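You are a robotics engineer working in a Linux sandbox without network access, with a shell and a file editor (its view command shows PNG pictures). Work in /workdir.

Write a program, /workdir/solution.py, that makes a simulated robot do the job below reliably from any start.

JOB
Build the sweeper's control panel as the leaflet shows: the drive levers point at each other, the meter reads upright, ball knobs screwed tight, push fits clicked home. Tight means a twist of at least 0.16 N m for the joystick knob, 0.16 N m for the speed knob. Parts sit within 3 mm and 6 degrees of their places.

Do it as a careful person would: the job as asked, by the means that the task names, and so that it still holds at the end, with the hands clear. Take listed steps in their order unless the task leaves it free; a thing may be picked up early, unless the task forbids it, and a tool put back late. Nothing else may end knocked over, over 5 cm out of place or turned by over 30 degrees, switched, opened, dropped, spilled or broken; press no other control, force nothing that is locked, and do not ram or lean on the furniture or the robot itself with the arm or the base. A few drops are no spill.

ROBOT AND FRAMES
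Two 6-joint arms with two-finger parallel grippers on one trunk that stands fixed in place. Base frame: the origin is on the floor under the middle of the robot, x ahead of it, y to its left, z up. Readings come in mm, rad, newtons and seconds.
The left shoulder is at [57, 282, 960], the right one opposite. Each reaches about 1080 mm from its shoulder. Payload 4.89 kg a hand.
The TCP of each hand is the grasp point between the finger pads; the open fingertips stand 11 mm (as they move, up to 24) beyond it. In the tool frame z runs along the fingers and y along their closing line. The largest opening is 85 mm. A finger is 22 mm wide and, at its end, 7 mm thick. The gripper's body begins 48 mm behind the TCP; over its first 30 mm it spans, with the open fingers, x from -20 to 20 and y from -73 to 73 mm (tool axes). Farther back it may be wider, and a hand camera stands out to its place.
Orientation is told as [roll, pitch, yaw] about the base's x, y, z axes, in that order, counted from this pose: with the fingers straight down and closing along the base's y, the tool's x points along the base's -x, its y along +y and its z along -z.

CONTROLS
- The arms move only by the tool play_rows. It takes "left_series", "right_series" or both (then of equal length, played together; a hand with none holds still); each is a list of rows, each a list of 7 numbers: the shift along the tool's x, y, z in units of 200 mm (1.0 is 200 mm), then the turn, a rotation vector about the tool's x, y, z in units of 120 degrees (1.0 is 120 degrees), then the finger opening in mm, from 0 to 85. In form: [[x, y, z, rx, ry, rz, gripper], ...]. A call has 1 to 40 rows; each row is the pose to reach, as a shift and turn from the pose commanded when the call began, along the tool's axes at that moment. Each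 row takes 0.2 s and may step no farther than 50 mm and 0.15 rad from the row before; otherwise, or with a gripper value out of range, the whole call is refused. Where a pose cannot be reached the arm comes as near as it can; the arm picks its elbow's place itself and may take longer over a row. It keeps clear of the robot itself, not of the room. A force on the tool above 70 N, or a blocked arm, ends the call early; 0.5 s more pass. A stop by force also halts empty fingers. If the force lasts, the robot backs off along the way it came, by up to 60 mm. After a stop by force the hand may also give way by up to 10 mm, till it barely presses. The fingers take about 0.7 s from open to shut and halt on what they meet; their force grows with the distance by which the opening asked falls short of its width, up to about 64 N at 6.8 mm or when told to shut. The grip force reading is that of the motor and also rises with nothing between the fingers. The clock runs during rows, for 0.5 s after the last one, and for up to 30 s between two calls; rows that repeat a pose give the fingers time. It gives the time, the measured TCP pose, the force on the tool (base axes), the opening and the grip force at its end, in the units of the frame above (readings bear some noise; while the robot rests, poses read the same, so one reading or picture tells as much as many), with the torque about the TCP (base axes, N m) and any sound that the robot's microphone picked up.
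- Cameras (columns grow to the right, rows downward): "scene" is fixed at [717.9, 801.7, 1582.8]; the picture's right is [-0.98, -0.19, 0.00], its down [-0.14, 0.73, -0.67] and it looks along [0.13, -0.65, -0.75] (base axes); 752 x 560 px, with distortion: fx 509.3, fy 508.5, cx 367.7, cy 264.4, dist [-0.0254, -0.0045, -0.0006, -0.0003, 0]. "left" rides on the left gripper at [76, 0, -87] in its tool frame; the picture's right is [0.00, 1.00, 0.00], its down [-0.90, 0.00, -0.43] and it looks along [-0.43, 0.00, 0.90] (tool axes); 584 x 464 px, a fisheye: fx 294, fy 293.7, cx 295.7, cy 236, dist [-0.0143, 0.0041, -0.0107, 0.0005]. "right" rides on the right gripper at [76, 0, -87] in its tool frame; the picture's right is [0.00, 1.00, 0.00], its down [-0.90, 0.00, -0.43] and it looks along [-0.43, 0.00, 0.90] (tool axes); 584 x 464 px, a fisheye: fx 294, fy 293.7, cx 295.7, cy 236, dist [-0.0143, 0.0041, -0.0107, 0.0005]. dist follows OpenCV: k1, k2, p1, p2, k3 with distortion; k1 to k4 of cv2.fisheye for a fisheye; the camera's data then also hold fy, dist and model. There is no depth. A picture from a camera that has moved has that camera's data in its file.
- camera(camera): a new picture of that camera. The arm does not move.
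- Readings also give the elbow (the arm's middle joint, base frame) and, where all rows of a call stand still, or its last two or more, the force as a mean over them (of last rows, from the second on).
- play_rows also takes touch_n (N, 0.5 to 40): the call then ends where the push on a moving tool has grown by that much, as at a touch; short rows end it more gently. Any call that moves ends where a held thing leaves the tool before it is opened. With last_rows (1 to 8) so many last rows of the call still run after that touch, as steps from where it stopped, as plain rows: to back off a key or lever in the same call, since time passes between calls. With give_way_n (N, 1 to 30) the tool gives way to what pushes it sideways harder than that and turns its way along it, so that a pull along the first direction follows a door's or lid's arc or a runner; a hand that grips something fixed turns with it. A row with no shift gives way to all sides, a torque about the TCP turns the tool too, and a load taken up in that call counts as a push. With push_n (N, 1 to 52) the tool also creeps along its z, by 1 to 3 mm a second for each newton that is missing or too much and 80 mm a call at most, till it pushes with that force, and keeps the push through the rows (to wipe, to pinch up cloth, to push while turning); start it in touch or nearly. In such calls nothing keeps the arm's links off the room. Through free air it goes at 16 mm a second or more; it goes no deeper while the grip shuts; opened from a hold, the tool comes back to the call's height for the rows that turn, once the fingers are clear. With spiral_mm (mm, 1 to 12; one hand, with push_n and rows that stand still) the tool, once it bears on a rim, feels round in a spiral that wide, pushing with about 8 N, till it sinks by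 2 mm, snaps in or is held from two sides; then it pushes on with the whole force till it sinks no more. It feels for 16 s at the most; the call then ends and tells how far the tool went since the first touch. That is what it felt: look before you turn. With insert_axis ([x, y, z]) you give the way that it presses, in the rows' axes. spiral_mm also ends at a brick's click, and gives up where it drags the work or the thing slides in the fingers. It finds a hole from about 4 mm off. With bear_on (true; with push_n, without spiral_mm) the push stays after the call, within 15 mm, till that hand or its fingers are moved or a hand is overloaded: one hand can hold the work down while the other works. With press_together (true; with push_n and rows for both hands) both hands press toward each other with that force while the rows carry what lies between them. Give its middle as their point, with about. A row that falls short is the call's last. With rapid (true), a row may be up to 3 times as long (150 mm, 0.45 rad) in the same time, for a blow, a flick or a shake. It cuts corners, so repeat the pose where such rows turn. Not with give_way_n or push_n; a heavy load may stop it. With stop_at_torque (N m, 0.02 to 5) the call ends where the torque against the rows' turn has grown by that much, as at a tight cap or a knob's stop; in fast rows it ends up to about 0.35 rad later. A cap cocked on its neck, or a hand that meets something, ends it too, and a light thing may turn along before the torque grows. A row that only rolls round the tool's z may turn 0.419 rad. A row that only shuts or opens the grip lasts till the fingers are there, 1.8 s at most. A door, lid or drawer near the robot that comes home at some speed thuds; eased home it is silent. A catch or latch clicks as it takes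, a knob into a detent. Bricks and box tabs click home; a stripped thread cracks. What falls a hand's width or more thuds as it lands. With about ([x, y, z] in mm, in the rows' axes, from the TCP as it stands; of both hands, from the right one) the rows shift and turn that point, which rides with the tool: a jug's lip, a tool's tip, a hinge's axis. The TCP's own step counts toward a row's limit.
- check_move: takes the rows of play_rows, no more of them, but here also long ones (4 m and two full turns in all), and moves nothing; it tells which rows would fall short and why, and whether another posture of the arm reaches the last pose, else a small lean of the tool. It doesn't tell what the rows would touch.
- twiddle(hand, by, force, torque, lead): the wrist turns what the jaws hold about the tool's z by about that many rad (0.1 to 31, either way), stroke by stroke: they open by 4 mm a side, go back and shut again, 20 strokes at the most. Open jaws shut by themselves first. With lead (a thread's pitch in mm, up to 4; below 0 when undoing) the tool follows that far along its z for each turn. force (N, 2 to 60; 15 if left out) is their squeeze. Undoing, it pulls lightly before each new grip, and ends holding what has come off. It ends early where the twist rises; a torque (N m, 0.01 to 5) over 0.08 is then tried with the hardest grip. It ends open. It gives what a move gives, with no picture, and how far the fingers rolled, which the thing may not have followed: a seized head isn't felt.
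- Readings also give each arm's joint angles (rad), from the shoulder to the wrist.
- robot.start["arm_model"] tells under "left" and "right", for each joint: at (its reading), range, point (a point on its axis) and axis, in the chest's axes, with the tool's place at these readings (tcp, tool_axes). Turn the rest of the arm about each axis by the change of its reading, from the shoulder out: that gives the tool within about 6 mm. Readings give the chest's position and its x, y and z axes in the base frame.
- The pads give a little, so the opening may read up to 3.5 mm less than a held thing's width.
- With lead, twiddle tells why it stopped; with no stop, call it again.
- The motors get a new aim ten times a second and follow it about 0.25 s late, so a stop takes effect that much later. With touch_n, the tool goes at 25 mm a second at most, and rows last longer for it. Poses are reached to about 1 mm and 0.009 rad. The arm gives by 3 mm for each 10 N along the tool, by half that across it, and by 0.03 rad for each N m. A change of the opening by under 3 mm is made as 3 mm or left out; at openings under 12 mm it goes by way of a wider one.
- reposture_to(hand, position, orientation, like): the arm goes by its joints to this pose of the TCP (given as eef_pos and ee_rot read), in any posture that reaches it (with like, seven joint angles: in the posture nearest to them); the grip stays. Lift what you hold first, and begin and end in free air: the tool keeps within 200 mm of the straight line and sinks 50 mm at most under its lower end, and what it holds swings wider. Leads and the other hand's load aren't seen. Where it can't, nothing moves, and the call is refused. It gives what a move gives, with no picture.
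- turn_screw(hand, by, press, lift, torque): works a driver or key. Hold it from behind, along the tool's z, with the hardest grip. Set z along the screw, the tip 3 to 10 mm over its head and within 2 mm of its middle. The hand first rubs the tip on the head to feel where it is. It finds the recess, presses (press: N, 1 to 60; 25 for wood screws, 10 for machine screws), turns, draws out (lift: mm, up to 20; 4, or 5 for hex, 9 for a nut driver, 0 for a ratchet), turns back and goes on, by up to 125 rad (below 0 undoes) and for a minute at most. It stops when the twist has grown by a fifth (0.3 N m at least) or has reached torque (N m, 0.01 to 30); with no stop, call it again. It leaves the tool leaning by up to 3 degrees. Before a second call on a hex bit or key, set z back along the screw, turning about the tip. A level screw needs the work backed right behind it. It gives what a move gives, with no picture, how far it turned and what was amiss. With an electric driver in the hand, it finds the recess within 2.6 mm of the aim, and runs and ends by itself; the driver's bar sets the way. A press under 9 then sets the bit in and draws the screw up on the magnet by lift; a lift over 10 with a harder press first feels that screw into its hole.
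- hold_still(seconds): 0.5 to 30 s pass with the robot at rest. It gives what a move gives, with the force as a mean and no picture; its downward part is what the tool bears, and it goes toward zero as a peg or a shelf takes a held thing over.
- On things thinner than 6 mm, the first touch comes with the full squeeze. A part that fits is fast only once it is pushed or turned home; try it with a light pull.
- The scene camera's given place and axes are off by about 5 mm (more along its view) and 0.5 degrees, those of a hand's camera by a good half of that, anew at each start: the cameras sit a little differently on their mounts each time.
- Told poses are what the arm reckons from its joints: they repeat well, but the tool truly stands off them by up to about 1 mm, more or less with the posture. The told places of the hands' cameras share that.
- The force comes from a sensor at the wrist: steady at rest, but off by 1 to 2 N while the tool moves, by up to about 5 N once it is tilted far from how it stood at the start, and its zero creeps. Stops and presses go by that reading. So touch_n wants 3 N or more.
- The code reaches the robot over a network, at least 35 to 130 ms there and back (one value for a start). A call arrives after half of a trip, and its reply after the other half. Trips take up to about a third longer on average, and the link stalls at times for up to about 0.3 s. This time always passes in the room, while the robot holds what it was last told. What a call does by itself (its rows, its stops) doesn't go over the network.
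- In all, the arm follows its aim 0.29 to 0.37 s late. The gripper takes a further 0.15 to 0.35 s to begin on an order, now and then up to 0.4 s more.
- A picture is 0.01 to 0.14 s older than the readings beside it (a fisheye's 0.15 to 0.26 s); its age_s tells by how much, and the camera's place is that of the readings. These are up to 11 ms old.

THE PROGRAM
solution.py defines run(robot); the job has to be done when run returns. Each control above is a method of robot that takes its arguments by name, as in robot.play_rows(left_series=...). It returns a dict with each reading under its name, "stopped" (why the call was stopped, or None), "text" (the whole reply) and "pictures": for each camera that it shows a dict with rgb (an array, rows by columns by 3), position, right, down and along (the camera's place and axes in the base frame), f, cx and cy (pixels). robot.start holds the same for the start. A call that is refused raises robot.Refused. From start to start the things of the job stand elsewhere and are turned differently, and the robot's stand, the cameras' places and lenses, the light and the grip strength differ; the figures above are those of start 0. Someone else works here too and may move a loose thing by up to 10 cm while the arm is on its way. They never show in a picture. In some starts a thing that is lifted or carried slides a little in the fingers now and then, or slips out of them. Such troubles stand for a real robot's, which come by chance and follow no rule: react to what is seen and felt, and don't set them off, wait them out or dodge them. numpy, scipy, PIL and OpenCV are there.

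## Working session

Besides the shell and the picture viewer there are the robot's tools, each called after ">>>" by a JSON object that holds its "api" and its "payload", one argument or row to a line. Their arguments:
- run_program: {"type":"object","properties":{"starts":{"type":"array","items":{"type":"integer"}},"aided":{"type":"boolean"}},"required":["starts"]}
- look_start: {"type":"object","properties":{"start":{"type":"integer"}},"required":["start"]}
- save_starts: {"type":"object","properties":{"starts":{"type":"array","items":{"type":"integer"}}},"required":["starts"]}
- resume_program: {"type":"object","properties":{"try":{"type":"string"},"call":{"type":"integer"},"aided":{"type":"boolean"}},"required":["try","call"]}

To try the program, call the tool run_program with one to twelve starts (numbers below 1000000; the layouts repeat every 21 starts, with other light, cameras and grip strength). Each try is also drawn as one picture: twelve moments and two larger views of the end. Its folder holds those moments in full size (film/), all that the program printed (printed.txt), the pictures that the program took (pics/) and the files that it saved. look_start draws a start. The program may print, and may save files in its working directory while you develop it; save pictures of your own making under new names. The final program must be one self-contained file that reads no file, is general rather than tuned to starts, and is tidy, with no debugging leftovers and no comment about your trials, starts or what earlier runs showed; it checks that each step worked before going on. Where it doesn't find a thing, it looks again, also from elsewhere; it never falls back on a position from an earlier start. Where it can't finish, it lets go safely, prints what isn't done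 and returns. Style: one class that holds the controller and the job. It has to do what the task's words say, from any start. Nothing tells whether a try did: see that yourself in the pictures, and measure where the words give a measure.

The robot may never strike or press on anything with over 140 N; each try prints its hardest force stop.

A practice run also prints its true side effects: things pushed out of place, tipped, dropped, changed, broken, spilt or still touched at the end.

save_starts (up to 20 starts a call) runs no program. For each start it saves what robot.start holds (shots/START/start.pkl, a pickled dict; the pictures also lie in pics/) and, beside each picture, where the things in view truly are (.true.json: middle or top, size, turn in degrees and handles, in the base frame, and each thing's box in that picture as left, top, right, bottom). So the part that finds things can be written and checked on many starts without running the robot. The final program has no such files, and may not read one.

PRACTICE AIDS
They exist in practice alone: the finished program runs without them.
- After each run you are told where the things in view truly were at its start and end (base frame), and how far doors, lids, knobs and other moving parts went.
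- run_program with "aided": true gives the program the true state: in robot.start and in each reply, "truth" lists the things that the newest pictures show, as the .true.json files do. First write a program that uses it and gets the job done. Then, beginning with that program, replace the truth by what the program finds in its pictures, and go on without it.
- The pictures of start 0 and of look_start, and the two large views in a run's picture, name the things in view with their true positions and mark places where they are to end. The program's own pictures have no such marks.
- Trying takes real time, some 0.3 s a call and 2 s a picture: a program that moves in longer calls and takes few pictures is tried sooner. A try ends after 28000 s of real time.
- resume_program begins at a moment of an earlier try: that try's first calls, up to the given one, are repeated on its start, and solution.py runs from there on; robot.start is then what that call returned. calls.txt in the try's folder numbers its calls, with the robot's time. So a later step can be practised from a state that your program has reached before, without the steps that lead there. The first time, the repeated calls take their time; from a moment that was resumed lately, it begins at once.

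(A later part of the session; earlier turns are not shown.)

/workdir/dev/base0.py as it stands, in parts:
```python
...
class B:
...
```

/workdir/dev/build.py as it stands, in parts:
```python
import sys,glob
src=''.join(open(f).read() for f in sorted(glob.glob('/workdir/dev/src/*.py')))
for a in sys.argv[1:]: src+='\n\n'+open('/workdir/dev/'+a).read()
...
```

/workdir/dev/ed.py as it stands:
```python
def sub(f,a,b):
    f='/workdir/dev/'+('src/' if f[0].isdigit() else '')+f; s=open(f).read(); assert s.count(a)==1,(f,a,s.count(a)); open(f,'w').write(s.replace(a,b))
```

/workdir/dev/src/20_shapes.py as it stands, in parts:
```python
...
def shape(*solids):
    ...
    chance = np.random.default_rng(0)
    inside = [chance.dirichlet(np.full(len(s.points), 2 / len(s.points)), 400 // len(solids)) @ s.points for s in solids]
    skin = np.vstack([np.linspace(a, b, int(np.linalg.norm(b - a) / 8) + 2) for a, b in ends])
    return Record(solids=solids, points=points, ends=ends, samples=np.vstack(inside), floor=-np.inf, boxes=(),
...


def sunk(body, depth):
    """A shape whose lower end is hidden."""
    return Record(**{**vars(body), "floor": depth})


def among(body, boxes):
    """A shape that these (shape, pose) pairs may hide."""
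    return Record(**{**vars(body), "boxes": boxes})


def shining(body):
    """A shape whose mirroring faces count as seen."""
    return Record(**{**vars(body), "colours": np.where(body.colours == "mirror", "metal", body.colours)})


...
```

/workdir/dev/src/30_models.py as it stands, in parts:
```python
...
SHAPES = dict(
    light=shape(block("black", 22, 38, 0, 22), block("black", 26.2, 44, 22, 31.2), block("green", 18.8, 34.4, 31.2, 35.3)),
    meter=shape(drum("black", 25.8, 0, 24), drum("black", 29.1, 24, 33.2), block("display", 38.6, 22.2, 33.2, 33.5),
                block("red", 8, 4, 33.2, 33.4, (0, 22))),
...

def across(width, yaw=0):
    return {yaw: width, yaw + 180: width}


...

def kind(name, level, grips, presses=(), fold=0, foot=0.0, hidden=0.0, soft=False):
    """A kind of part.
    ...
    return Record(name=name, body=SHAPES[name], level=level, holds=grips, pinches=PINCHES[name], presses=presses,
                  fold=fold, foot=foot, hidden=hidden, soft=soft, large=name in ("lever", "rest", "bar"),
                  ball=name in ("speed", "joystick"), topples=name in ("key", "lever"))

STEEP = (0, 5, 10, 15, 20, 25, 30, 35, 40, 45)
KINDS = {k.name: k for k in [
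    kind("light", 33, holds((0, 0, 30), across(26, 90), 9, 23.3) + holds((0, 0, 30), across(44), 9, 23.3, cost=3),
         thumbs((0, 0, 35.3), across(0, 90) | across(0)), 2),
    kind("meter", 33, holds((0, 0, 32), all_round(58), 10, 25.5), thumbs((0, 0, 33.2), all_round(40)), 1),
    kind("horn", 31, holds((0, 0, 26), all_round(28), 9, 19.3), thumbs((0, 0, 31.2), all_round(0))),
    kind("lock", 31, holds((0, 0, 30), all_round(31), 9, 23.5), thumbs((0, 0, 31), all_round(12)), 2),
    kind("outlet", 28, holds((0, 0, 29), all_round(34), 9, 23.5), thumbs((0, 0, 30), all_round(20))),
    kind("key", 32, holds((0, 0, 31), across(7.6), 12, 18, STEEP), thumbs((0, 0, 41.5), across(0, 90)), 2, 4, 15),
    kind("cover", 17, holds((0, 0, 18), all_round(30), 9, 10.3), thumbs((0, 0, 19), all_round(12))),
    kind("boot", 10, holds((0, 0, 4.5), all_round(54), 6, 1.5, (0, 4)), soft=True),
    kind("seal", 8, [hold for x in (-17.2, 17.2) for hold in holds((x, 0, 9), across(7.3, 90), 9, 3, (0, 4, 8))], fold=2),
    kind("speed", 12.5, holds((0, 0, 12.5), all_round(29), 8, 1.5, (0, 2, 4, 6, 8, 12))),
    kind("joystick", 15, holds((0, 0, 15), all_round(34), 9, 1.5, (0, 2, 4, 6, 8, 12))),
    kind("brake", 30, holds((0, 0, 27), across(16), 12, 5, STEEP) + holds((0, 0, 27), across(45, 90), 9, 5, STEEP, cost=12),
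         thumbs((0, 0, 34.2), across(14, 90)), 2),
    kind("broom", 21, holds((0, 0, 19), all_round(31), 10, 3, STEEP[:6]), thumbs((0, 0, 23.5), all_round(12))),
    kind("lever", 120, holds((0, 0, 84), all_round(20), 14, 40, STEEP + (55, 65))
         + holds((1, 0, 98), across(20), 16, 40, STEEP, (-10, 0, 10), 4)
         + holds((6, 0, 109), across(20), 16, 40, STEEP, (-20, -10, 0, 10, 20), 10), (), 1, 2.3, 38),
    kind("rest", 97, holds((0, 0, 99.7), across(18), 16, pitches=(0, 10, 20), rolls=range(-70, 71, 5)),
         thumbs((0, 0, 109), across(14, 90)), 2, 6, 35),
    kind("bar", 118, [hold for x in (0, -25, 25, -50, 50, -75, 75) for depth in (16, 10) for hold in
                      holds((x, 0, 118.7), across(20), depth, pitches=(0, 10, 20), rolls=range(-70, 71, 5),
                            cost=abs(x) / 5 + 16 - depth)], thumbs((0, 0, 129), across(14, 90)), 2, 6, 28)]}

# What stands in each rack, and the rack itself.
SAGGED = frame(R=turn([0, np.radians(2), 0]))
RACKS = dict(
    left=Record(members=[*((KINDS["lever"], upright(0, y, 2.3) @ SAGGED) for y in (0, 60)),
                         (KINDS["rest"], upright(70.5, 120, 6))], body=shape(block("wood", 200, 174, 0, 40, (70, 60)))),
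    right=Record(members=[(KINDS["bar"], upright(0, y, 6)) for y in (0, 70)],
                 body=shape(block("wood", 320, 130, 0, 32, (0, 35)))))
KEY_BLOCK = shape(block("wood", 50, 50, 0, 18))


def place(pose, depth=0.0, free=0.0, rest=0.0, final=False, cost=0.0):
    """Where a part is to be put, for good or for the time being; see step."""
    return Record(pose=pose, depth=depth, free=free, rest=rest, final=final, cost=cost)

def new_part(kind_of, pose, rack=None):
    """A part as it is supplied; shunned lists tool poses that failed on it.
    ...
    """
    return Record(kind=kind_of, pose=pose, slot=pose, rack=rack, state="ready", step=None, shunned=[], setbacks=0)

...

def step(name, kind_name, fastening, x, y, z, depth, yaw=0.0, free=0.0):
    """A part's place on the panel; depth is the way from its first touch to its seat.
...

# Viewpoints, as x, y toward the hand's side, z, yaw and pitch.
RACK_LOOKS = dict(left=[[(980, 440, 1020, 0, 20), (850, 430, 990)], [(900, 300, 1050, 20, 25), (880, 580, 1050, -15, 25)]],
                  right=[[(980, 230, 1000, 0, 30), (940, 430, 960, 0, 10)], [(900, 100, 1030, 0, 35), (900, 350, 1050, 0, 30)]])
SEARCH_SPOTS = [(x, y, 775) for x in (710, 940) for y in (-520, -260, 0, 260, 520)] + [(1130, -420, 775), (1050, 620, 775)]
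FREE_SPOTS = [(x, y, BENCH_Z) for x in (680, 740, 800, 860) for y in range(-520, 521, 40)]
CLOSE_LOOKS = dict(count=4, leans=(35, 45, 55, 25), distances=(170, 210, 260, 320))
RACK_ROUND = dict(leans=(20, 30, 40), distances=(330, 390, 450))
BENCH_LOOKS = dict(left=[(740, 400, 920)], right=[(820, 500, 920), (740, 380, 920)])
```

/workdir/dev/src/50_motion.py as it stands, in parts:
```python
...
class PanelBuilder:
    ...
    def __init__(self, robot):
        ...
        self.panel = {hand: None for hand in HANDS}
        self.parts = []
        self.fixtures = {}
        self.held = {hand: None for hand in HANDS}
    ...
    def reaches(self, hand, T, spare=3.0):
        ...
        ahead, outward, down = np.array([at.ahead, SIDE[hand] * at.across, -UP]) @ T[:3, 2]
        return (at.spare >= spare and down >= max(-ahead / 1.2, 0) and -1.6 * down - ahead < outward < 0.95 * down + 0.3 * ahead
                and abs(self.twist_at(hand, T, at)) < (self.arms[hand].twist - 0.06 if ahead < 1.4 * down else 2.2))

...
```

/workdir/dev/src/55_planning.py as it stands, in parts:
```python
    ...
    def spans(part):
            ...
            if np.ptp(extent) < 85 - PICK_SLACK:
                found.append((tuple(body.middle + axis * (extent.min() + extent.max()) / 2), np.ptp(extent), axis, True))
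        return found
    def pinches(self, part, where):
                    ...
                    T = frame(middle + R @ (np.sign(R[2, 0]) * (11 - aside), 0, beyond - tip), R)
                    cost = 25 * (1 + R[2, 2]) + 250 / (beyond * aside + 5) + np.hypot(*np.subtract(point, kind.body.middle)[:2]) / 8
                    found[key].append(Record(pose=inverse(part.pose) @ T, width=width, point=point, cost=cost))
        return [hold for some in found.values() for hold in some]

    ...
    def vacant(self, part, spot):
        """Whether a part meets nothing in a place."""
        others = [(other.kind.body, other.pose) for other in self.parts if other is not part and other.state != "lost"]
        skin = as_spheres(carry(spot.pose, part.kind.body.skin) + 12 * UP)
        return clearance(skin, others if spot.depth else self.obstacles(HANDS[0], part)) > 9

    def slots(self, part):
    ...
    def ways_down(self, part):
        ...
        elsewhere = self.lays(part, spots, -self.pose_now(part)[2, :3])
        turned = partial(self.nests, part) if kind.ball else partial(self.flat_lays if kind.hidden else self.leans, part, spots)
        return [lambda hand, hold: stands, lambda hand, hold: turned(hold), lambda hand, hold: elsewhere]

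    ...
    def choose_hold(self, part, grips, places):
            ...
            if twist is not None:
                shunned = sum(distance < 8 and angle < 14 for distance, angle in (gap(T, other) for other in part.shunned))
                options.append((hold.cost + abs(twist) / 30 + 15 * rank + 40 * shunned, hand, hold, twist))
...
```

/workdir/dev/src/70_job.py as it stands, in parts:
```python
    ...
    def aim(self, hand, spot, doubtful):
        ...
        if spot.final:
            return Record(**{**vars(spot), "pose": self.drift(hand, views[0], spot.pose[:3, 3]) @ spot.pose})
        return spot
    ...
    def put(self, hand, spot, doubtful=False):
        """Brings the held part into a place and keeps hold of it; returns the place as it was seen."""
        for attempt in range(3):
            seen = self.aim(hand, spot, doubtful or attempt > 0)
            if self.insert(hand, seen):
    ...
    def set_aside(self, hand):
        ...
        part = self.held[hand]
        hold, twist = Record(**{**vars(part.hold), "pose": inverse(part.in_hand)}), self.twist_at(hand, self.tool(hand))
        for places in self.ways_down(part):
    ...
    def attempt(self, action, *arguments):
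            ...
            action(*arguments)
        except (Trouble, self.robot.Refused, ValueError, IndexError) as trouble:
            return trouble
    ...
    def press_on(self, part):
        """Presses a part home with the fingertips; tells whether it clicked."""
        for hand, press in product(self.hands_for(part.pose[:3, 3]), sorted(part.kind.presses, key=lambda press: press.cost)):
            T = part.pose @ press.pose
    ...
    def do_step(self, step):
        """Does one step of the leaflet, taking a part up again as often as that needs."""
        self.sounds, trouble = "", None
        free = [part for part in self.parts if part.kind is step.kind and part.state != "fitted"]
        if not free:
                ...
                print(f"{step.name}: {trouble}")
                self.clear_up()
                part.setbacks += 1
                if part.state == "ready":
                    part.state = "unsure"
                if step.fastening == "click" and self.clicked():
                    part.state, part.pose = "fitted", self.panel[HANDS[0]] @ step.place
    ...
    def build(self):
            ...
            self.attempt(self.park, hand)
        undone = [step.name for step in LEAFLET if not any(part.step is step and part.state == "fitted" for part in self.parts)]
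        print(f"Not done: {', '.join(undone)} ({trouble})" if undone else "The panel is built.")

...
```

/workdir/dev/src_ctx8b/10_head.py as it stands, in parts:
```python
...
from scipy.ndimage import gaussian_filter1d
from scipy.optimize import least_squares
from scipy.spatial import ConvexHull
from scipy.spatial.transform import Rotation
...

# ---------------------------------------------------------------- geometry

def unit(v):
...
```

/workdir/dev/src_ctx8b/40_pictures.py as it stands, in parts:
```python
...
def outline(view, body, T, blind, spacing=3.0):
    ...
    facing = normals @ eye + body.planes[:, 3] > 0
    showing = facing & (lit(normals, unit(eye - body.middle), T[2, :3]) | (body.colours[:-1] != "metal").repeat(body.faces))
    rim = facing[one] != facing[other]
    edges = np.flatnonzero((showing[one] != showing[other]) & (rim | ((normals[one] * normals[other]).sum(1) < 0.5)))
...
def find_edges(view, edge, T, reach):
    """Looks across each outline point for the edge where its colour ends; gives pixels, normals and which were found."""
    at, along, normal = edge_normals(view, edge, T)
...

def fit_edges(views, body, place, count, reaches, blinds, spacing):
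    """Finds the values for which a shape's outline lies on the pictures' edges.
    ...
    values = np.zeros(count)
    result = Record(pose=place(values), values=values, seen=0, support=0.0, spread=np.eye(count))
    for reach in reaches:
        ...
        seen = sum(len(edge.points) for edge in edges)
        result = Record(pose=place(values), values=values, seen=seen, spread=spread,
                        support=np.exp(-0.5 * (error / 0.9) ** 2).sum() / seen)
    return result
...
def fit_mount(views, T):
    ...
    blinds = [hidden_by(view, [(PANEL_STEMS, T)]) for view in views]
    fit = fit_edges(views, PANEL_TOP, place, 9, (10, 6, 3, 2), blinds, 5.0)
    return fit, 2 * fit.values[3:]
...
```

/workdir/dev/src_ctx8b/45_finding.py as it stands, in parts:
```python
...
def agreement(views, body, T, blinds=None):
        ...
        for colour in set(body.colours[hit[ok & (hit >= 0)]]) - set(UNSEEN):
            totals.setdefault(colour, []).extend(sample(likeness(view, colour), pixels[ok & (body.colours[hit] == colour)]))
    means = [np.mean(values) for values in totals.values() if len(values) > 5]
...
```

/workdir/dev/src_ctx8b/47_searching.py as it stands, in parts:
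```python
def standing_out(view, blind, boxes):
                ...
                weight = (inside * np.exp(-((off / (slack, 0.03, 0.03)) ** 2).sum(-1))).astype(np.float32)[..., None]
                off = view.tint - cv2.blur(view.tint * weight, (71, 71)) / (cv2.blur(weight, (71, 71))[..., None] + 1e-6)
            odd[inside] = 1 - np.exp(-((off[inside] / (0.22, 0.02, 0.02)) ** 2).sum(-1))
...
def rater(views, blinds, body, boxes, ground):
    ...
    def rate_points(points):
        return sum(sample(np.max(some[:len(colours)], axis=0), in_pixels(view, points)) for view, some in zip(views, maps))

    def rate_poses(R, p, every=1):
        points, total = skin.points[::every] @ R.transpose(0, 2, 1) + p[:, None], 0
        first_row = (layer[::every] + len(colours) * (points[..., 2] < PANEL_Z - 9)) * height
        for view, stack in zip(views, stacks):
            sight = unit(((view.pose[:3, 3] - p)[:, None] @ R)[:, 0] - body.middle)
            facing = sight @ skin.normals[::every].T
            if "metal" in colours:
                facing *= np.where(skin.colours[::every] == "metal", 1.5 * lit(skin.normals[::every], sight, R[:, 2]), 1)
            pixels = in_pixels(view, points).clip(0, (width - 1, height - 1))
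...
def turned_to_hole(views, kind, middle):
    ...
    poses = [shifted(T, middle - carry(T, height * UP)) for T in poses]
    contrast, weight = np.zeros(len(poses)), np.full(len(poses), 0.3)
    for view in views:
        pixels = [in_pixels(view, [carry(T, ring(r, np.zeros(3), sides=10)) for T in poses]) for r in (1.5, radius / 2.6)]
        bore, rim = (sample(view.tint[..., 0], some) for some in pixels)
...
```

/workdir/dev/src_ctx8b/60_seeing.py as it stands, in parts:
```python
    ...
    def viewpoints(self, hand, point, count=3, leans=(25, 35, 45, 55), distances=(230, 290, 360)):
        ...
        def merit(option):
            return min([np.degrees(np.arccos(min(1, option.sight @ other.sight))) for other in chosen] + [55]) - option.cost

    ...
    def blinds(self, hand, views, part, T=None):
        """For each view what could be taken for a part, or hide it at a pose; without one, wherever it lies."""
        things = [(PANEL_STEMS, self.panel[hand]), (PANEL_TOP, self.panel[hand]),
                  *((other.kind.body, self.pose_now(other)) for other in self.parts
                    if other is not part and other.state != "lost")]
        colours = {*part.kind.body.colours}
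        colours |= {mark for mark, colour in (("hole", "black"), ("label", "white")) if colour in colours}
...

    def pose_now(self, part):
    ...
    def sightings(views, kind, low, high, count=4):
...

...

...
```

```bash
cd /workdir/dev; export OMP_NUM_THREADS=1 OPENBLAS_NUM_THREADS=1; python - <<'E'
import sys; sys.path.insert(0,'/workdir/dev')
from ed import sub
sub('60_seeing.py','''    def measure_panel(self, hand, view, near):
        """Fits the panel to a picture; the result is at its best near the given point."""
        things = [(PANEL_STEMS, self.panel[hand])] + [(part.kind.body, self.pose_now(part)) for part in self.parts
                                                      if part.state != "lost"]
        return fit_pose([view], PANEL_TOP, self.panel[hand], freedoms(1.5, 1.5, yaw=0.3), (5, 3, 2),
                        [hidden_by(view, things)], near, 4.0)

    def drift(self, hand, view, near):
        """The small move that takes a place on the panel to where a picture shows it."""
        fit = self.measure_panel(hand, view, near)
        return fit.pose @ inverse(self.panel[hand]) if fit.support > 0.4 else np.eye(4)''','''    def measure_panel(self, hand, view, near):
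        """Fits the panel to a picture; the result is at its best near the given point."""
        blind = hidden_by(view, [(PANEL_STEMS, self.panel[hand]), *self.known_parts()])
        return fit_pose([view], PANEL_TOP, self.panel[hand], freedoms(1.5, 1.5, yaw=0.3), (5, 3, 2), [blind], near, 4.0)

    def drift(self, hand, view, near):
        """The small move that takes a place on the panel to where a picture shows it."""
        fit = self.measure_panel(hand, view, near)
        if fit.support < 0.35 and fit.seen > 40 and self.panel_state == "known":
            self.panel_state = "unsure"
            raise Trouble("the panel is not where it was")
        return fit.pose @ inverse(self.panel[hand]) if fit.support > 0.4 else np.eye(4)

    def follow_panel(self):
        """Looks whether the panel has been moved, and if so enters that for all that is fitted to it."""
        hand, self.panel_state = HANDS[0], "searched"
        before, fitted, fits = self.panel[hand], [part for part in self.parts if part.state == "fitted"], []
        views = self.look_round(hand, before[:3, 3], **WIDE_LOOKS)
        for rough in [before, *map(spot_panel, views)]:
            things = [(PANEL_STEMS, rough), *((part.kind.body, rough @ inverse(before) @ part.pose) for part in fitted)]
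            fits.append(fit_pose(views, PANEL_TOP, rough, freedoms(8, 8, yaw=2), (10, 6, 3, 2),
                                 [hidden_by(view, things) for view in views], spacing=5.0))
        best = max(fits, key=lambda fit: fit.support)
        if best.support > 0.5:
            move = best.pose @ inverse(before)
            self.panel = {side: move @ T for side, T in self.panel.items()}
            for part in fitted:
                part.pose = move @ part.pose
''')
sub('60_seeing.py','''    def pose_now(self, part):''','''    def known_parts(self, but=()):
        """The parts whose poses are known, as (shape, pose) pairs."""
        return [(part.kind.body, self.pose_now(part)) for part in self.parts
                if part.state != "lost" and not any(part is other for other in but)]

    def pose_now(self, part):''')
sub('60_seeing.py','''        things = [(PANEL_STEMS, self.panel[hand]), (PANEL_TOP, self.panel[hand]),
                  *((other.kind.body, self.pose_now(other)) for other in self.parts
                    if other is not part and other.state != "lost")]
''','''        things = [(PANEL_STEMS, self.panel[hand]), (PANEL_TOP, self.panel[hand]), *self.known_parts([part])]
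''')
sub('60_seeing.py','''axis=0), **RACK_ROUND)
        others = [(part.kind.body, part.pose) for part in self.parts if part.state != "lost" and not (part.rack == hand and in_slot(part))]
        views = [Record(**{**vars(view), "blind": hidden_by(view, others)}) for view in views]
        now = self.spot_rack(hand, views, [(part.kind, inverse(before) @ part.pose) for part in inside]) if views else None
''','''axis=0), **WIDE_LOOKS)
        views = [altered(view, blind=hidden_by(view, self.known_parts(inside))) for view in views]
        members = [(part.kind, inverse(before) @ part.pose) for part in inside]
        now = self.spot_rack(hand, views, members) if views else None
''')
sub('60_seeing.py','''            things = [(PANEL_BOX, self.panel[hand])] + [(part.kind.body, self.pose_now(part)) for part in self.parts]
            masked = [Record(**{**vars(view), "blind": hidden_by(view, things)}) for view in some]
''','''            things = [(PANEL_BOX, self.panel[hand]), *self.known_parts()]
            masked = [altered(view, blind=hidden_by(view, things)) for view in some]
''')
sub('55_planning.py','''        others = [(other.kind.body, other.pose) for other in self.parts if other is not part and other.state != "lost"]
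        skin = as_spheres(carry(spot.pose, part.kind.body.skin) + 12 * UP)
        return clearance(skin, others if spot.depth else self.obstacles(HANDS[0], part)) > 9
''','''        skin = as_spheres(carry(spot.pose, part.kind.body.skin) + 12 * UP)
        return clearance(skin, self.known_parts([part]) if spot.depth else self.obstacles(HANDS[0], part)) > 9
''')
sub('30_models.py','RACK_ROUND','WIDE_LOOKS')
sub('20_shapes.py','''Record(**{**vars(body), "floor": depth})''','altered(body, floor=depth)')
sub('20_shapes.py','''Record(**{**vars(body), "boxes": boxes})''','altered(body, boxes=boxes)')
sub('20_shapes.py','''Record(**{**vars(body), "colours": np.where(body.colours == "mirror", "metal", body.colours)})''','altered(body, colours=np.where(body.colours == "mirror", "metal", body.colours))')
sub('70_job.py','''Record(**{**vars(spot), "pose": self.drift(hand, views[0], spot.pose[:3, 3]) @ spot.pose})''','altered(spot, pose=self.drift(hand, views[0], spot.pose[:3, 3]) @ spot.pose)')
sub('70_job.py','''Record(**{**vars(part.hold), "pose": inverse(part.in_hand)})''','altered(part.hold, pose=inverse(part.in_hand))')
sub('10_head.py','''# ---------------------------------------------------------------- geometry
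''','''def altered(record, **changes):
    return Record(**{**vars(record), **changes})


# ---------------------------------------------------------------- geometry
''')
sub('50_motion.py','''        self.parts = []
''','''        self.panel_state = "known"
        self.parts = []
''')
sub('70_job.py','''                self.clear_up()
                part.setbacks += 1
''','''                self.clear_up()
                if self.panel_state == "unsure":
                    self.attempt(self.follow_panel)
                part.setbacks += 1
''')
sub('70_job.py','''        self.sounds, trouble = "", None
''','''        self.sounds, self.panel_state, trouble = "", "known", None
''')
sub('70_job.py','(Trouble, self.robot.Refused, ValueError, IndexError)','(Trouble, self.robot.Refused, ValueError, LookupError, cv2.error)')
E
cat > h_move.py <<'E'

LEAFLET[:]=[s for s in LEAFLET if s.name in ('light switch','meter','horn button','right drive lever','left drive lever','back grab bar')]
REVIEW_AFTER=()
_missing=PanelBuilder.missing
def missing(self):
    names=[k for k in KINDS if k not in('lever','rest','bar')]+['seal']
    for p in self.parts:
        if p.kind.name in names: names.remove(p.kind.name)
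    return [KINDS[n] for n in names]
Dev.missing=missing
def setup(b,robot):
    rng=np.random.default_rng(int(abs(sum(robot.start['right_eef_pos']))*10)); do=b.do_step
    def shove(T,most=70):
        a=rng.uniform(0,6.28); d=rng.uniform(30,most); m=upright(*T[:2,3],0)@upright(d*np.cos(a),d*np.sin(a),0,rng.uniform(-.15,.15))@inverse(upright(*T[:2,3],0)); log('shove',show(T),show(m@T)); return m
    def do_step(st):
        if st.name=='meter':
            m=shove(b.panel['left'],50); b.panel={h:m@T for h,T in b.panel.items()}
            for p in b.parts:
                if p.state=='fitted': p.pose=m@p.pose
        for h,n in (('left','left drive lever' if rng.random()<2 else ''),('right','back grab bar')):
            if st.name==n:
                body,T=b.fixtures[h]; m=shove(T); b.fixtures[h]=body,m@T
                for p in b.parts:
                    if p.rack==h:
                        p.slot=m@p.slot
                        if p.state!='fitted': p.pose=m@p.pose
        do(st)
    b.do_step=do_step
    fp=b.follow_panel
    def follow_panel(): fp(); log(' panel now',show(b.panel['left'])); b.mark('PANEL')
    b.follow_panel=follow_panel
E
python build.py h_dev.py h_exp3.py h_move.py; python -c "import sys; sys.path.insert(0,'/workdir'); import os; os.chdir('/tmp'); import solution"
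```

```text
(no output)
```

>>> {"api": "run_program", "payload": {
  "starts": [33,34],
  "aided": true
}}

```text
start 33: the program ran to its end; ended at 476 s after 213 calls; force stops 0; side effects: none; picture: runs/024_start33/film.png
truly, at the start (base frame, mm): control panel middle [826.0, 5.0, 819.0], turned -94.0 degrees; drive lever middle [897.0, 478.0, 835.0], turned -86.0 degrees; lever seal middle [816.0, 529.0, 755.0], turned -70.0 degrees; drive lever middle [957.0, 482.0, 835.0], turned -86.0 degrees; lever seal middle [791.0, 385.0, 755.0], turned -95.0 degrees; joystick boot middle [817.0, -565.0, 769.0], turned -88.0 degrees; grab bar middle [1106.0, -205.0, 822.0], turned -84.0 degrees; grab bar middle [1036.0, -212.0, 822.0], turned -84.0 degrees; hand rest middle [1018.0, 476.0, 812.0], turned -86.0 degrees; battery meter middle [676.0, 459.0, 767.0], turned -58.0 degrees; light switch middle [719.0, 368.0, 768.0], turned -99.0 degrees; horn button middle [646.0, -328.0, 766.0], turned -95.0 degrees; key switch middle [710.0, -426.0, 766.0], turned -106.0 degrees; ignition key middle [717.0, -534.0, 775.0], turned -73.0 degrees; power outlet middle [757.0, -327.0, 765.0], turned -103.0 degrees; outlet cover middle [795.0, -439.0, 760.0], turned -76.0 degrees
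truly, at the end (base frame, mm): control panel middle [826.0, 5.0, 819.0], turned -94.0 degrees; drive lever middle [823.0, -36.0, 842.0], turned 86.0 degrees; lever seal middle [816.0, 529.0, 755.0], turned -70.0 degrees; drive lever middle [835.0, 115.0, 842.0], turned -94.0 degrees; lever seal middle [791.0, 385.0, 755.0], turned -95.0 degrees; joystick boot middle [817.0, -565.0, 769.0], turned -88.0 degrees; grab bar middle [1106.0, -205.0, 822.0], turned -84.0 degrees; grab bar middle [914.0, 33.0, 828.0], turned -94.0 degrees; hand rest middle [1017.0, 476.0, 812.0], turned -86.0 degrees; battery meter middle [919.0, 239.0, 783.0], turned -94.0 degrees; light switch middle [839.0, 249.0, 786.0], turned -94.0 degrees; horn button middle [782.0, -27.0, 789.0], turned -69.0 degrees; key switch middle [710.0, -426.0, 766.0], turned -106.0 degrees; ignition key middle [717.0, -534.0, 775.0], turned -73.0 degrees; power outlet middle [757.0, -327.0, 765.0], turned -103.0 degrees; outlet cover middle [795.0, -439.0, 760.0], turned -76.0 degrees
meter: the panel is not where it was
left drive lever: it is not where it was
back grab bar: it is not where it was
done meter:PANELseek!p13 lever:seekRACKp16 bar:seekRACK!p18

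start 34: the program ran to its end; ended at 462 s after 201 calls; force stops 0; side effects: none; picture: runs/024_start34/film.png
truly, at the start (base frame, mm): control panel middle [796.0, 18.0, 819.0], turned -92.0 degrees; drive lever middle [876.0, 463.0, 835.0], turned -95.0 degrees; lever seal middle [768.0, 467.0, 755.0], turned -77.0 degrees; drive lever middle [936.0, 457.0, 835.0], turned -95.0 degrees; lever seal middle [771.0, 352.0, 755.0], turned -106.0 degrees; joystick boot middle [800.0, -509.0, 769.0], turned -86.0 degrees; grab bar middle [1110.0, -240.0, 822.0], turned -92.0 degrees; grab bar middle [1040.0, -238.0, 822.0], turned -92.0 degrees; hand rest middle [994.0, 442.0, 812.0], turned -95.0 degrees; battery meter middle [672.0, 514.0, 767.0], turned -108.0 degrees; light switch middle [664.0, 372.0, 768.0], turned -91.0 degrees; horn button middle [719.0, -371.0, 766.0], turned -80.0 degrees; key switch middle [635.0, -348.0, 766.0], turned -84.0 degrees; ignition key middle [667.0, -448.0, 775.0], turned -103.0 degrees; power outlet middle [775.0, -317.0, 765.0], turned -123.0 degrees; outlet cover middle [846.0, -446.0, 760.0], turned -106.0 degrees
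truly, at the end (base frame, mm): control panel middle [796.0, 18.0, 819.0], turned -92.0 degrees; drive lever middle [794.0, -22.0, 842.0], turned 88.0 degrees; lever seal middle [768.0, 467.0, 755.0], turned -77.0 degrees; drive lever middle [799.0, 129.0, 842.0], turned -92.0 degrees; lever seal middle [771.0, 352.0, 755.0], turned -106.0 degrees; joystick boot middle [800.0, -509.0, 769.0], turned -86.0 degrees; grab bar middle [1110.0, -240.0, 822.0], turned -92.0 degrees; grab bar middle [882.0, 51.0, 828.0], turned -92.0 degrees; hand rest middle [994.0, 442.0, 812.0], turned -95.0 degrees; battery meter middle [877.0, 256.0, 783.0], turned -91.0 degrees; light switch middle [798.0, 263.0, 786.0], turned -92.0 degrees; horn button middle [753.0, -16.0, 789.0], turned -51.0 degrees; key switch middle [635.0, -348.0, 766.0], turned -84.0 degrees; ignition key middle [667.0, -448.0, 775.0], turned -103.0 degrees; power outlet middle [775.0, -317.0, 765.0], turned -123.0 degrees; outlet cover middle [846.0, -446.0, 760.0], turned -106.0 degrees
meter: the panel is not where it was
left drive lever: it is not where it was
back grab bar: it is not where it was
done meter:PANELseek!p21 lever:seekRACKp16 bar:seekRACK!p18
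```

```bash
cd /workdir/dev; cp -r src src_ctx9a; cat > lint.py <<'E'
import ast,re,sys
s=open('/workdir/solution.py').read(); t=ast.parse(s)
names=[n.name for n in ast.walk(t) if isinstance(n,(ast.FunctionDef,ast.ClassDef))]+[x.id for n in t.body if isinstance(n,ast.Assign) for g in n.targets for x in ast.walk(g) if isinstance(x,ast.Name)]
names+=[a.asname or a.name for n in t.body if isinstance(n,(ast.Import,ast.ImportFrom)) for a in n.names]
print('unused',[n for n in names if len(re.findall(r'\b'+n+r'\b',s))<2])
for f in ast.walk(t):
    if isinstance(f,ast.FunctionDef):
        st={n.id for n in ast.walk(f) if isinstance(n,ast.Name) and isinstance(n.ctx,ast.Store)}|{a.arg for a in f.args.args}
        ld={n.id for n in ast.walk(f) if isinstance(n,ast.Name) and isinstance(n.ctx,ast.Load)}
        u=st-ld-{'_','self'}
        if u: print(f.name,u)
        glob_=set(names)&st
        if glob_: print('   shadows',f.name,glob_)
kw={k.arg for n in ast.walk(t) if isinstance(n,ast.Call) and getattr(n.func,'id','')=='Record' for k in n.keywords if k.arg}
print('fields',[k for k in kw if not re.search(r'\.'+k+r'\b',s)])
for i,l in enumerate(s.split('\n')):
    if len(l)>120: print(i+1,len(l),l.strip()[:60])
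print(re.findall(r'\n{4,}.{30}',s), len(s.split('\n')))
E
python build.py; python lint.py
```

```text
unused ['__init__', 'least_squares']
   shadows block {'width'}
   shadows cushion {'width'}
   shadows square_ring {'width'}
   shadows among {'boxes'}
   shadows holds {'width'}
   shadows all_round {'width'}
   shadows across {'width'}
   shadows flats {'width'}
   shadows rounds {'width'}
   shadows globe {'width'}
   shadows hidden_by {'counts'}
   shadows make_view {'tool'}
   shadows outline {'run'}
   shadows find_edges {'across', 'merit'}
   shadows fit_edges {'blinds', 'place', 'width', 'reaches'}
   shadows fit_pose {'blinds', 'reaches'}
   shadows fit_mount {'blinds'}
   shadows flat_grid {'step'}
   shadows spot_panel {'best', 'step'}
   shadows templates {'step'}
   shadows candidates {'best', 'step'}
   shadows agreement {'blinds'}
   shadows standing_out {'boxes'}
   shadows evidence {'boxes'}
   shadows relief {'boxes'}
   shadows rater {'boxes', 'blinds', 'width'}
   shadows search {'rate_points', 'rate_poses'}
   shadows resting_near {'rate_poses'}
   shadows turned_to_hole {'kind'}
   shadows posture {'across'}
   shadows forearm {'lower'}
   shadows call {'line'}
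   shadows line {'step'}
   shadows sweep {'step'}
   shadows push {'travel'}
   shadows route {'best', 'width'}
   shadows travel {'width'}
   shadows standoff {'kind'}
   shadows room_to_grip {'width'}
   shadows suits {'kind'}
   shadows pinches {'kind', 'width'}
   shadows goals {'step'}
   shadows nests {'kind'}
   shadows ways_down {'kind'}
   shadows choose_place {'best'}
   shadows choose_hold {'best'}
   shadows plan_for {'kind', 'goals', 'step'}
   shadows viewpoints {'leans'}
   shadows sightings {'kind', 'merit'}
   shadows spot_rack {'kind', 'best'}
   shadows find_rack {'kind'}
   shadows missing {'step'}
   shadows find_loose {'kind'}
   shadows survey {'kind'}
   shadows find_lying {'rate_points', 'boxes', 'kind', 'rate_poses', 'reaches', 'step', 'blinds'}
   shadows seek {'kind', 'best', 'step'}
   shadows measure {'blinds', 'kind'}
   shadows measure_in_hand {'blinds'}
   shadows follow_panel {'best'}
   shadows pick_up {'standoff', 'step'}
   shadows put {'attempt'}
   shadows press_on {'clicked'}
   shadows fasten {'step'}
   shadows sits {'step'}
   shadows install {'step'}
   shadows advance {'step'}
   shadows do_step {'step'}
   shadows build {'step'}
fields ['spread']
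192 121 inside = [chance.dirichlet(np.full(len(s.points), 2 / len(s.
394 123 light=shape(block("black", 22, 38, 0, 22), block("black", 26
420 121 block("hole", 23.4, 39, 0, 0.05, (-245, -5)), *[drum("hole",
495 127 rest=[((0, 0, 99.7), 18, (1, 0, 0), False)] + [((x, 0, z), 1
522 122 kind("seal", 8, [hold for x in (-17.2, 17.2) for hold in hol
525 124 kind("brake", 30, holds((0, 0, 27), across(16), 12, 5, STEEP
598 123 RACK_LOOKS = dict(left=[[(980, 440, 1020, 0, 20), (850, 430,
599 128 right=[[(980, 230, 1000, 0, 30), (940, 430, 960, 0, 10)], [(
600 123 SEARCH_SPOTS = [(x, y, 775) for x in (710, 940) for y in (-5
706 124 showing = facing & (lit(normals, unit(eye - body.middle), T[
741 121 """Looks across each outline point for the edge where its co
905 124 totals.setdefault(colour, []).extend(sample(likeness(view, c
954 121 off = view.tint - cv2.blur(view.tint * weight, (71, 71)) / (
988 123 return sum(sample(np.max(some[:len(colours)], axis=0), in_pi
997 121 facing *= np.where(skin.colours[::every] == "metal", 1.5 * l
1078 122 pixels = [in_pixels(view, [carry(T, ring(r, np.zeros(3), sid
1152 128 return (at.spare >= spare and down >= max(-ahead / 1.2, 0) a
1390 121 found.append((tuple(body.middle + axis * (extent.min() + ext
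1416 132 cost = 25 * (1 + R[2, 2]) + 250 / (beyond * aside + 5) + np.
1496 128 turned = partial(self.nests, part) if kind.ball else partial
1529 123 shunned = sum(distance < 8 and angle < 14 for distance, angl
1578 124 return min([np.degrees(np.arccos(min(1, option.sight @ other
1650 123 """The pose of the rack on a hand's side, or None, by what s
1818 128 fits += [guess(slid, tipped, (4, 1, 4), (2, 6, 2), 10, 0.01)
2033 126 for hand, press in product(self.hands_for(part.pose[:3, 3]),
2171 128 undone = [step.name for step in LEAFLET if not any(part.step
['\n\n\n\n\ndef flat_grid(z, low, high, st', '\n\n\n\n\ndef standing_out(view, blind, '] 2177
```

```bash
cd /workdir/dev; export OMP_NUM_THREADS=1 OPENBLAS_NUM_THREADS=1; cat > /tmp/e.py <<'E'
import sys,re; sys.path.insert(0,'/workdir/dev')
from ed import sub
def rs(f,a,b):
    f='/workdir/dev/src/'+f; s=open(f).read(); s2=re.sub(a,b,s); assert s2!=s,(f,a); open(f,'w').write(s2)
sub('10_head.py','from scipy.optimize import least_squares\n','')
sub('20_shapes.py','''    inside = [chance.dirichlet(np.full(len(s.points), 2 / len(s.points)), 400 // len(solids)) @ s.points for s in solids]''','''    inside = [chance.dirichlet(np.full(len(s.points), 2 / len(s.points)), 400 // len(solids)) @ s.points
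              for s in solids]''')
sub('30_models.py','''block("black", 26.2, 44, 22, 31.2), block("green"''','''block("black", 26.2, 44, 22, 31.2),
                block("green"''')
sub('30_models.py','''(-245, -5)), *[drum("hole"''','''(-245, -5)),
                  *[drum("hole"''')
sub('30_models.py','''    rest=[((0, 0, 99.7), 18, (1, 0, 0), False)] + [''','''    rest=[((0, 0, 99.7), 18, (1, 0, 0), False)]
    + [''')
f='/workdir/dev/src/30_models.py'; s=open(f).read()
a=s.index('STEEP = ('); b=s.index('# What stands in each rack')
s=s[:a]+'''STEEP = (0, 5, 10, 15, 20, 25, 30, 35, 40, 45)
ROLLED = dict(pitches=(0, 10, 20), rolls=range(-70, 71, 5))
KINDS = {kind.name: kind for kind in [
    new_kind("light", 33,
             holds((0, 0, 30), both_ways(26, 90), 9, 23.3) + holds((0, 0, 30), both_ways(44), 9, 23.3, cost=3),
             thumbs((0, 0, 35.3), both_ways(0, 90) | both_ways(0)), fold=2),
    new_kind("meter", 33, holds((0, 0, 32), all_round(58), 10, 25.5), thumbs((0, 0, 33.2), all_round(40)), fold=1),
    new_kind("horn", 31, holds((0, 0, 26), all_round(28), 9, 19.3), thumbs((0, 0, 31.2), all_round(0))),
    new_kind("lock", 31, holds((0, 0, 30), all_round(31), 9, 23.5), thumbs((0, 0, 31), all_round(12)), fold=2),
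    new_kind("outlet", 28, holds((0, 0, 29), all_round(34), 9, 23.5), thumbs((0, 0, 30), all_round(20))),
    new_kind("key", 32, holds((0, 0, 31), both_ways(7.6), 12, 18, STEEP), thumbs((0, 0, 41.5), both_ways(0, 90)),
             fold=2, foot=4, hidden=15),
    new_kind("cover", 17, holds((0, 0, 18), all_round(30), 9, 10.3), thumbs((0, 0, 19), all_round(12))),
    new_kind("boot", 10, holds((0, 0, 4.5), all_round(54), 6, 1.5, (0, 4))),
    new_kind("seal", 8, [hold for x in (-17.2, 17.2) for hold in holds((x, 0, 9), both_ways(7.3, 90), 9, 3, (0, 4, 8))],
             fold=2),
    new_kind("speed", 12.5, holds((0, 0, 12.5), all_round(29), 8, 1.5, (0, 2, 4, 6, 8, 12))),
    new_kind("joystick", 15, holds((0, 0, 15), all_round(34), 9, 1.5, (0, 2, 4, 6, 8, 12))),
    new_kind("brake", 30,
             holds((0, 0, 27), both_ways(16), 12, 5, STEEP) + holds((0, 0, 27), both_ways(45, 90), 9, 5, STEEP, cost=12),
             thumbs((0, 0, 34.2), both_ways(14, 90)), fold=2),
    new_kind("broom", 21, holds((0, 0, 19), all_round(31), 10, 3, STEEP[:6]), thumbs((0, 0, 23.5), all_round(12))),
    new_kind("lever", 120,
             holds((0, 0, 84), all_round(20), 14, 40, STEEP + (55, 65))
             + holds((1, 0, 98), both_ways(20), 16, 40, STEEP, (-10, 0, 10), cost=4)
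             + holds((6, 0, 109), both_ways(20), 16, 40, STEEP, (-20, -10, 0, 10, 20), cost=10),
             fold=1, foot=2.3, hidden=38),
    new_kind("rest", 97, holds((0, 0, 99.7), both_ways(18), 16, **ROLLED), thumbs((0, 0, 109), both_ways(14, 90)),
             fold=2, foot=6, hidden=35),
    new_kind("bar", 118,
             [hold for x, depth in product((0, -25, 25, -50, 50, -75, 75), (16, 10))
              for hold in holds((x, 0, 118.7), both_ways(20), depth, cost=abs(x) / 5 + 16 - depth, **ROLLED)],
             thumbs((0, 0, 129), both_ways(14, 90)), fold=2, foot=6, hidden=28)]}

'''+s[b:]
s=s.replace('def across(','def both_ways(').replace('def kind(name, level, grips, presses=(), fold=0, foot=0.0, hidden=0.0, soft=False)','def new_kind(name, level, grips, presses=(), fold=0, foot=0.0, hidden=0.0)').replace('soft=soft,','soft=name == "boot",')
s=s.replace('def step(','def new_step(').replace('    step("','    new_step("').replace('; see step."""','; see new_step."""')
s=s.replace('def new_part(kind_of,','def new_part(kind,').replace('kind=kind_of,','kind=kind,')
s=s.replace('''                                point=point,
                                cost=cost''','''                                point=point, cost=cost''')
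a=s.index('# Viewpoints, as x')
s=s[:a]+'''# Viewpoints, as x, y toward the hand's side, z, yaw and pitch.
BENCH_LOOKS = dict(left=[(740, 400, 920)], right=[(820, 500, 920), (740, 380, 920)])
RACK_LOOKS = dict(
    left=[[(980, 440, 1020, 0, 20), (850, 430, 990)], [(900, 300, 1050, 20, 25), (880, 580, 1050, -15, 25)]],
    right=[[(980, 230, 1000, 0, 30), (940, 430, 960, 0, 10)], [(900, 100, 1030, 0, 35), (900, 350, 1050, 0, 30)]])
CLOSE_LOOKS = dict(count=4, leans=(35, 45, 55, 25), distances=(170, 210, 260, 320))
WIDE_LOOKS = dict(leans=(20, 30, 40), distances=(330, 390, 450))
SEARCH_SPOTS = [*product((710, 940), (-520, -260, 0, 260, 520), [775]), (1130, -420, 775), (1050, 620, 775)]
FREE_SPOTS = list(product((680, 740, 800, 860), range(-520, 521, 40), [BENCH_Z]))


'''
open(f,'w').write(s)
sub('40_pictures.py','''    showing = facing & (lit(normals, unit(eye - body.middle), T[2, :3]) | (body.colours[:-1] != "metal").repeat(body.faces))
''','''    matt = (body.colours[:-1] != "metal").repeat(body.faces)
    showing = facing & (matt | lit(normals, unit(eye - body.middle), T[2, :3]))
''')
rs('40_pictures.py',r'\brun\b','span')
sub('40_pictures.py','"""Looks across each outline point for the edge where its colour ends; gives pixels, normals and which were found."""','"""Looks across an outline for the edge where its colour ends; gives pixels, normals and which were found."""')
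sub('40_pictures.py','def fit_edges(views, body, place, count,','def fit_edges(views, body, arrange, count,')
rs('40_pictures.py',r'\bplace\((values|trial)\)',r'arrange(\1)')
sub('40_pictures.py','PANEL_TOP, place, 9','PANEL_TOP, arrange, 9')
sub('40_pictures.py',', seen=0, support=0.0, spread=np.eye(count))',', seen=0, support=0.0)')
sub('40_pictures.py','seen=seen, spread=spread,\n','seen=seen,\n')
sub('45_finding.py','''            totals.setdefault(colour, []).extend(sample(likeness(view, colour), pixels[ok & (body.colours[hit] == colour)]))''','''            own = pixels[ok & (body.colours[hit] == colour)]
            totals.setdefault(colour, []).extend(sample(likeness(view, colour), own))''')
sub('47_searching.py','''                off = view.tint - cv2.blur(view.tint * weight, (71, 71)) / (cv2.blur(weight, (71, 71))[..., None] + 1e-6)''','''                total = cv2.blur(weight, (71, 71))[..., None] + 1e-6
                off = view.tint - cv2.blur(view.tint * weight, (71, 71)) / total''')
sub('47_searching.py','''in_pixels(view, points)) for view, some in zip(views, maps))''','''in_pixels(view, points))
                   for view, some in zip(views, maps))''')
sub('47_searching.py','''            facing = sight @ skin.normals[::every].T
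            if "metal" in colours:
                facing *= np.where(skin.colours[::every] == "metal", 1.5 * lit(skin.normals[::every], sight, R[:, 2]), 1)''','''            facing = sight @ normals.T
            if "metal" in colours:
                facing *= np.where(skin.colours[::every] == "metal", 1.5 * lit(normals, sight, R[:, 2]), 1)''')
sub('47_searching.py','''        points, total = skin.points[::every] @ R.transpose(0, 2, 1) + p[:, None], 0
''','''        points, normals, total = skin.points[::every] @ R.transpose(0, 2, 1) + p[:, None], skin.normals[::every], 0
''')
sub('47_searching.py','''        pixels = [in_pixels(view, [carry(T, ring(r, np.zeros(3), sides=10)) for T in poses]) for r in (1.5, radius / 2.6)]''','''        pixels = [in_pixels(view, [carry(T, circle) for T in poses]) for circle in circles]''')
sub('47_searching.py','''    contrast, weight = np.zeros(len(poses))''','''    circles = [ring(r, np.zeros(3), sides=10) for r in (1.5, radius / 2.6)]
    contrast, weight = np.zeros(len(poses))''')
sub('50_motion.py','''        return (at.spare >= spare and down >= max(-ahead / 1.2, 0) and -1.6 * down - ahead < outward < 0.95 * down + 0.3 * ahead
''','''        return (at.spare >= spare and down >= max(-ahead / 1.2, 0)
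                and -1.6 * down - ahead < outward < 0.95 * down + 0.3 * ahead
''')
sub('55_planning.py','''                found.append((tuple(body.middle + axis * (extent.min() + extent.max()) / 2), np.ptp(extent), axis, True))''','''                point = body.middle + axis * (extent.min() + extent.max()) / 2
                found.append((tuple(point), np.ptp(extent), axis, True))''')
sub('55_planning.py','''                    cost = 25 * (1 + R[2, 2]) + 250 / (beyond * aside + 5) + np.hypot(*np.subtract(point, kind.body.middle)[:2]) / 8
''','''                    off_middle = np.hypot(*np.subtract(point, kind.body.middle)[:2])
                    cost = 25 * (1 + R[2, 2]) + 250 / (beyond * aside + 5) + off_middle / 8
''')
sub('55_planning.py','''        turned = partial(self.nests, part) if kind.ball else partial(self.flat_lays if kind.hidden else self.leans, part, spots)
        return [lambda hand, hold: stands, lambda hand, hold: turned(hold), lambda hand, hold: elsewhere]''','''        turned = self.flat_lays if kind.hidden else self.leans
        return [lambda hand, hold: stands,
                lambda hand, hold: self.nests(part, hold) if kind.ball else turned(part, spots, hold),
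                lambda hand, hold: elsewhere]''')
sub('55_planning.py','''                shunned = sum(distance < 8 and angle < 14 for distance, angle in (gap(T, other) for other in part.shunned))''','''                shunned = sum(np.less(gap(T, other), (8, 14)).all() for other in part.shunned)''')
sub('60_seeing.py','''            return min([np.degrees(np.arccos(min(1, option.sight @ other.sight))) for other in chosen] + [55]) - option.cost''','''            apart = [np.degrees(np.arccos(min(1, option.sight @ other.sight))) for other in chosen]
            return min([*apart, 55]) - option.cost''')
sub('60_seeing.py','''"""The pose of the rack on a hand's side, or None, by what stands in it: pairs of a kind and a pose in the rack."""''','''"""The pose of the rack on a hand's side, or None, by the (kind, pose) pairs that stand in it."""''')
sub('60_seeing.py','''10, 0.01) for slid in (0, 8, 16) for tipped in range(-24, 25, 8)]''','''10, 0.01)
                     for slid, tipped in product((0, 8, 16), range(-24, 25, 8))]''')
sub('70_job.py','''        for hand, press in product(self.hands_for(part.pose[:3, 3]), sorted(part.kind.presses, key=lambda press: press.cost)):''','''        presses = sorted(part.kind.presses, key=lambda press: press.cost)
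        for hand, press in product(self.hands_for(part.pose[:3, 3]), presses):''')
sub('70_job.py','''        undone = [step.name for step in LEAFLET if not any(part.step is step and part.state == "fitted" for part in self.parts)]
''','''        done = [part.step.name for part in self.parts if part.state == "fitted"]
        undone = [step.name for step in LEAFLET if step.name not in done]
''')
sub('70_job.py','''        for attempt in range(3):
            seen = self.aim(hand, spot, doubtful or attempt > 0)''','''        for again in False, True, True:
            seen = self.aim(hand, spot, doubtful or again)''')
import glob
for f in sorted(glob.glob('/workdir/dev/src/*.py')):
    s=open(f).read().strip('\n'); n=f.split('/')[-1][:2]
    open(f,'w').write(s+('\n' if n=='70' else '\n\n' if n in('50','55','60') else '\n\n\n'))
sub('45_finding.py','def flat_grid(','# ---------------------------------------------------------------- finding things that stand as supplied\n\ndef flat_grid(')
sub('47_searching.py','def standing_out(','# ---------------------------------------------------------------- finding things that have fallen\n\ndef standing_out(')
E
python /tmp/e.py; python build.py; python lint.py | grep -v shadows; python build.py h_dev.py h_exp3.py; python mock.py 3
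```

```text
unused ['run', '__init__']
fields []
534 121 holds((0, 0, 27), both_ways(16), 12, 5, STEEP) + holds((0, 0
['\n\n\n\n\ndef flat_grid(z, low, high, st'] 2204
done outlet:p0T!p0 bar:sidep0T!p0 bar:sidep0T!p0R
3 sim 689 cpu 41Traceback (most recent call last):
  File "/tmp/e.py", line 132, in <module>
    sub('45_finding.py','def flat_grid(','# ---------------------------------------------------------------- finding things that stand as supplied\n\ndef flat_grid(')
    ~~~^^^^^^^^^^^^^^^^^^^^^^^^^^^^^^^^^^^^^^^^^^^^^^^^^^^^^^^^^^^^^^^^^^^^^^^^^^^^^^^^^^^^^^^^^^^^^^^^^^^^^^^^^^^^^^^^^^^^^^^^^^^^^^^^^^^^^^^^^^^^^^^^^^^^^^^^^^^^^^^
  File "/workdir/dev/ed.py", line 2, in sub
    f='/workdir/dev/'+('src/' if f[0].isdigit() else '')+f; s=open(f).read(); assert s.count(a)==1,(f,a,s.count(a)); open(f,'w').write(s.replace(a,b))
                                                                                     ^^^^^^^^^^^^^
AssertionError: ('/workdir/dev/src/45_finding.py', 'def flat_grid(', 0)
```

```bash
cd /workdir/dev; export OMP_NUM_THREADS=1 OPENBLAS_NUM_THREADS=1; head -3 src/45_finding.py src/47_searching.py; grep -n "^def flat_grid\|^def standing_out" src/*.py; python - <<'E'
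import sys,re,glob; sys.path.insert(0,'/workdir/dev')
from ed import sub
for f in glob.glob('/workdir/dev/src/4*.py'):
    s=open(f).read(); s=re.sub(r'\n{4,}','\n\n\n',s)
    s=s.replace('def flat_grid(','# ---------------------------------------------------------------- finding things that stand as supplied\n\ndef flat_grid(')
    s=s.replace('def standing_out(','# ---------------------------------------------------------------- finding things that have fallen\n\ndef standing_out(')
    open(f,'w').write(s)
sub('30_models.py','''STEEP) + holds((0, 0, 27), both_ways(45, 90)''','''STEEP)
             + holds((0, 0, 27), both_ways(45, 90)''')
E
python build.py; python lint.py | grep -v shadows; python build.py h_dev.py h_exp3.py; cat h_exp3.py | head -3
```

```text
==> src/45_finding.py <==
def templates(body, yaw, step):
    """For each colour of a shape as seen from above a kernel that rewards it inside and blames it round about."""
    reach = step * np.ceil(np.hypot(*np.abs(body.points[:, :2]).max(0)) / step + 5)

==> src/47_searching.py <==
def standing_out(view, blind, boxes):
    """For each pixel how much it differs from the face of the box, or the bench, on which it lies; from 0 to 1."""
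    faces, odd = np.zeros(blind.shape, np.uint8), np.zeros(blind.shape, np.float32)
src/40_pictures.py:224:def flat_grid(z, low, high, step):
src/47_searching.py:1:def standing_out(view, blind, boxes):
unused ['run', '__init__']
fields []
[] 2207
import re
CAP=800; BRIEF=True
def setup(b,robot): pass
```

```bash
cd /workdir/dev; sed -i 's/CAP=800/CAP=1500/' h_exp3.py; python build.py h_dev.py h_exp3.py; cp -r src src_ctx9b
```

```text
(no output)
```

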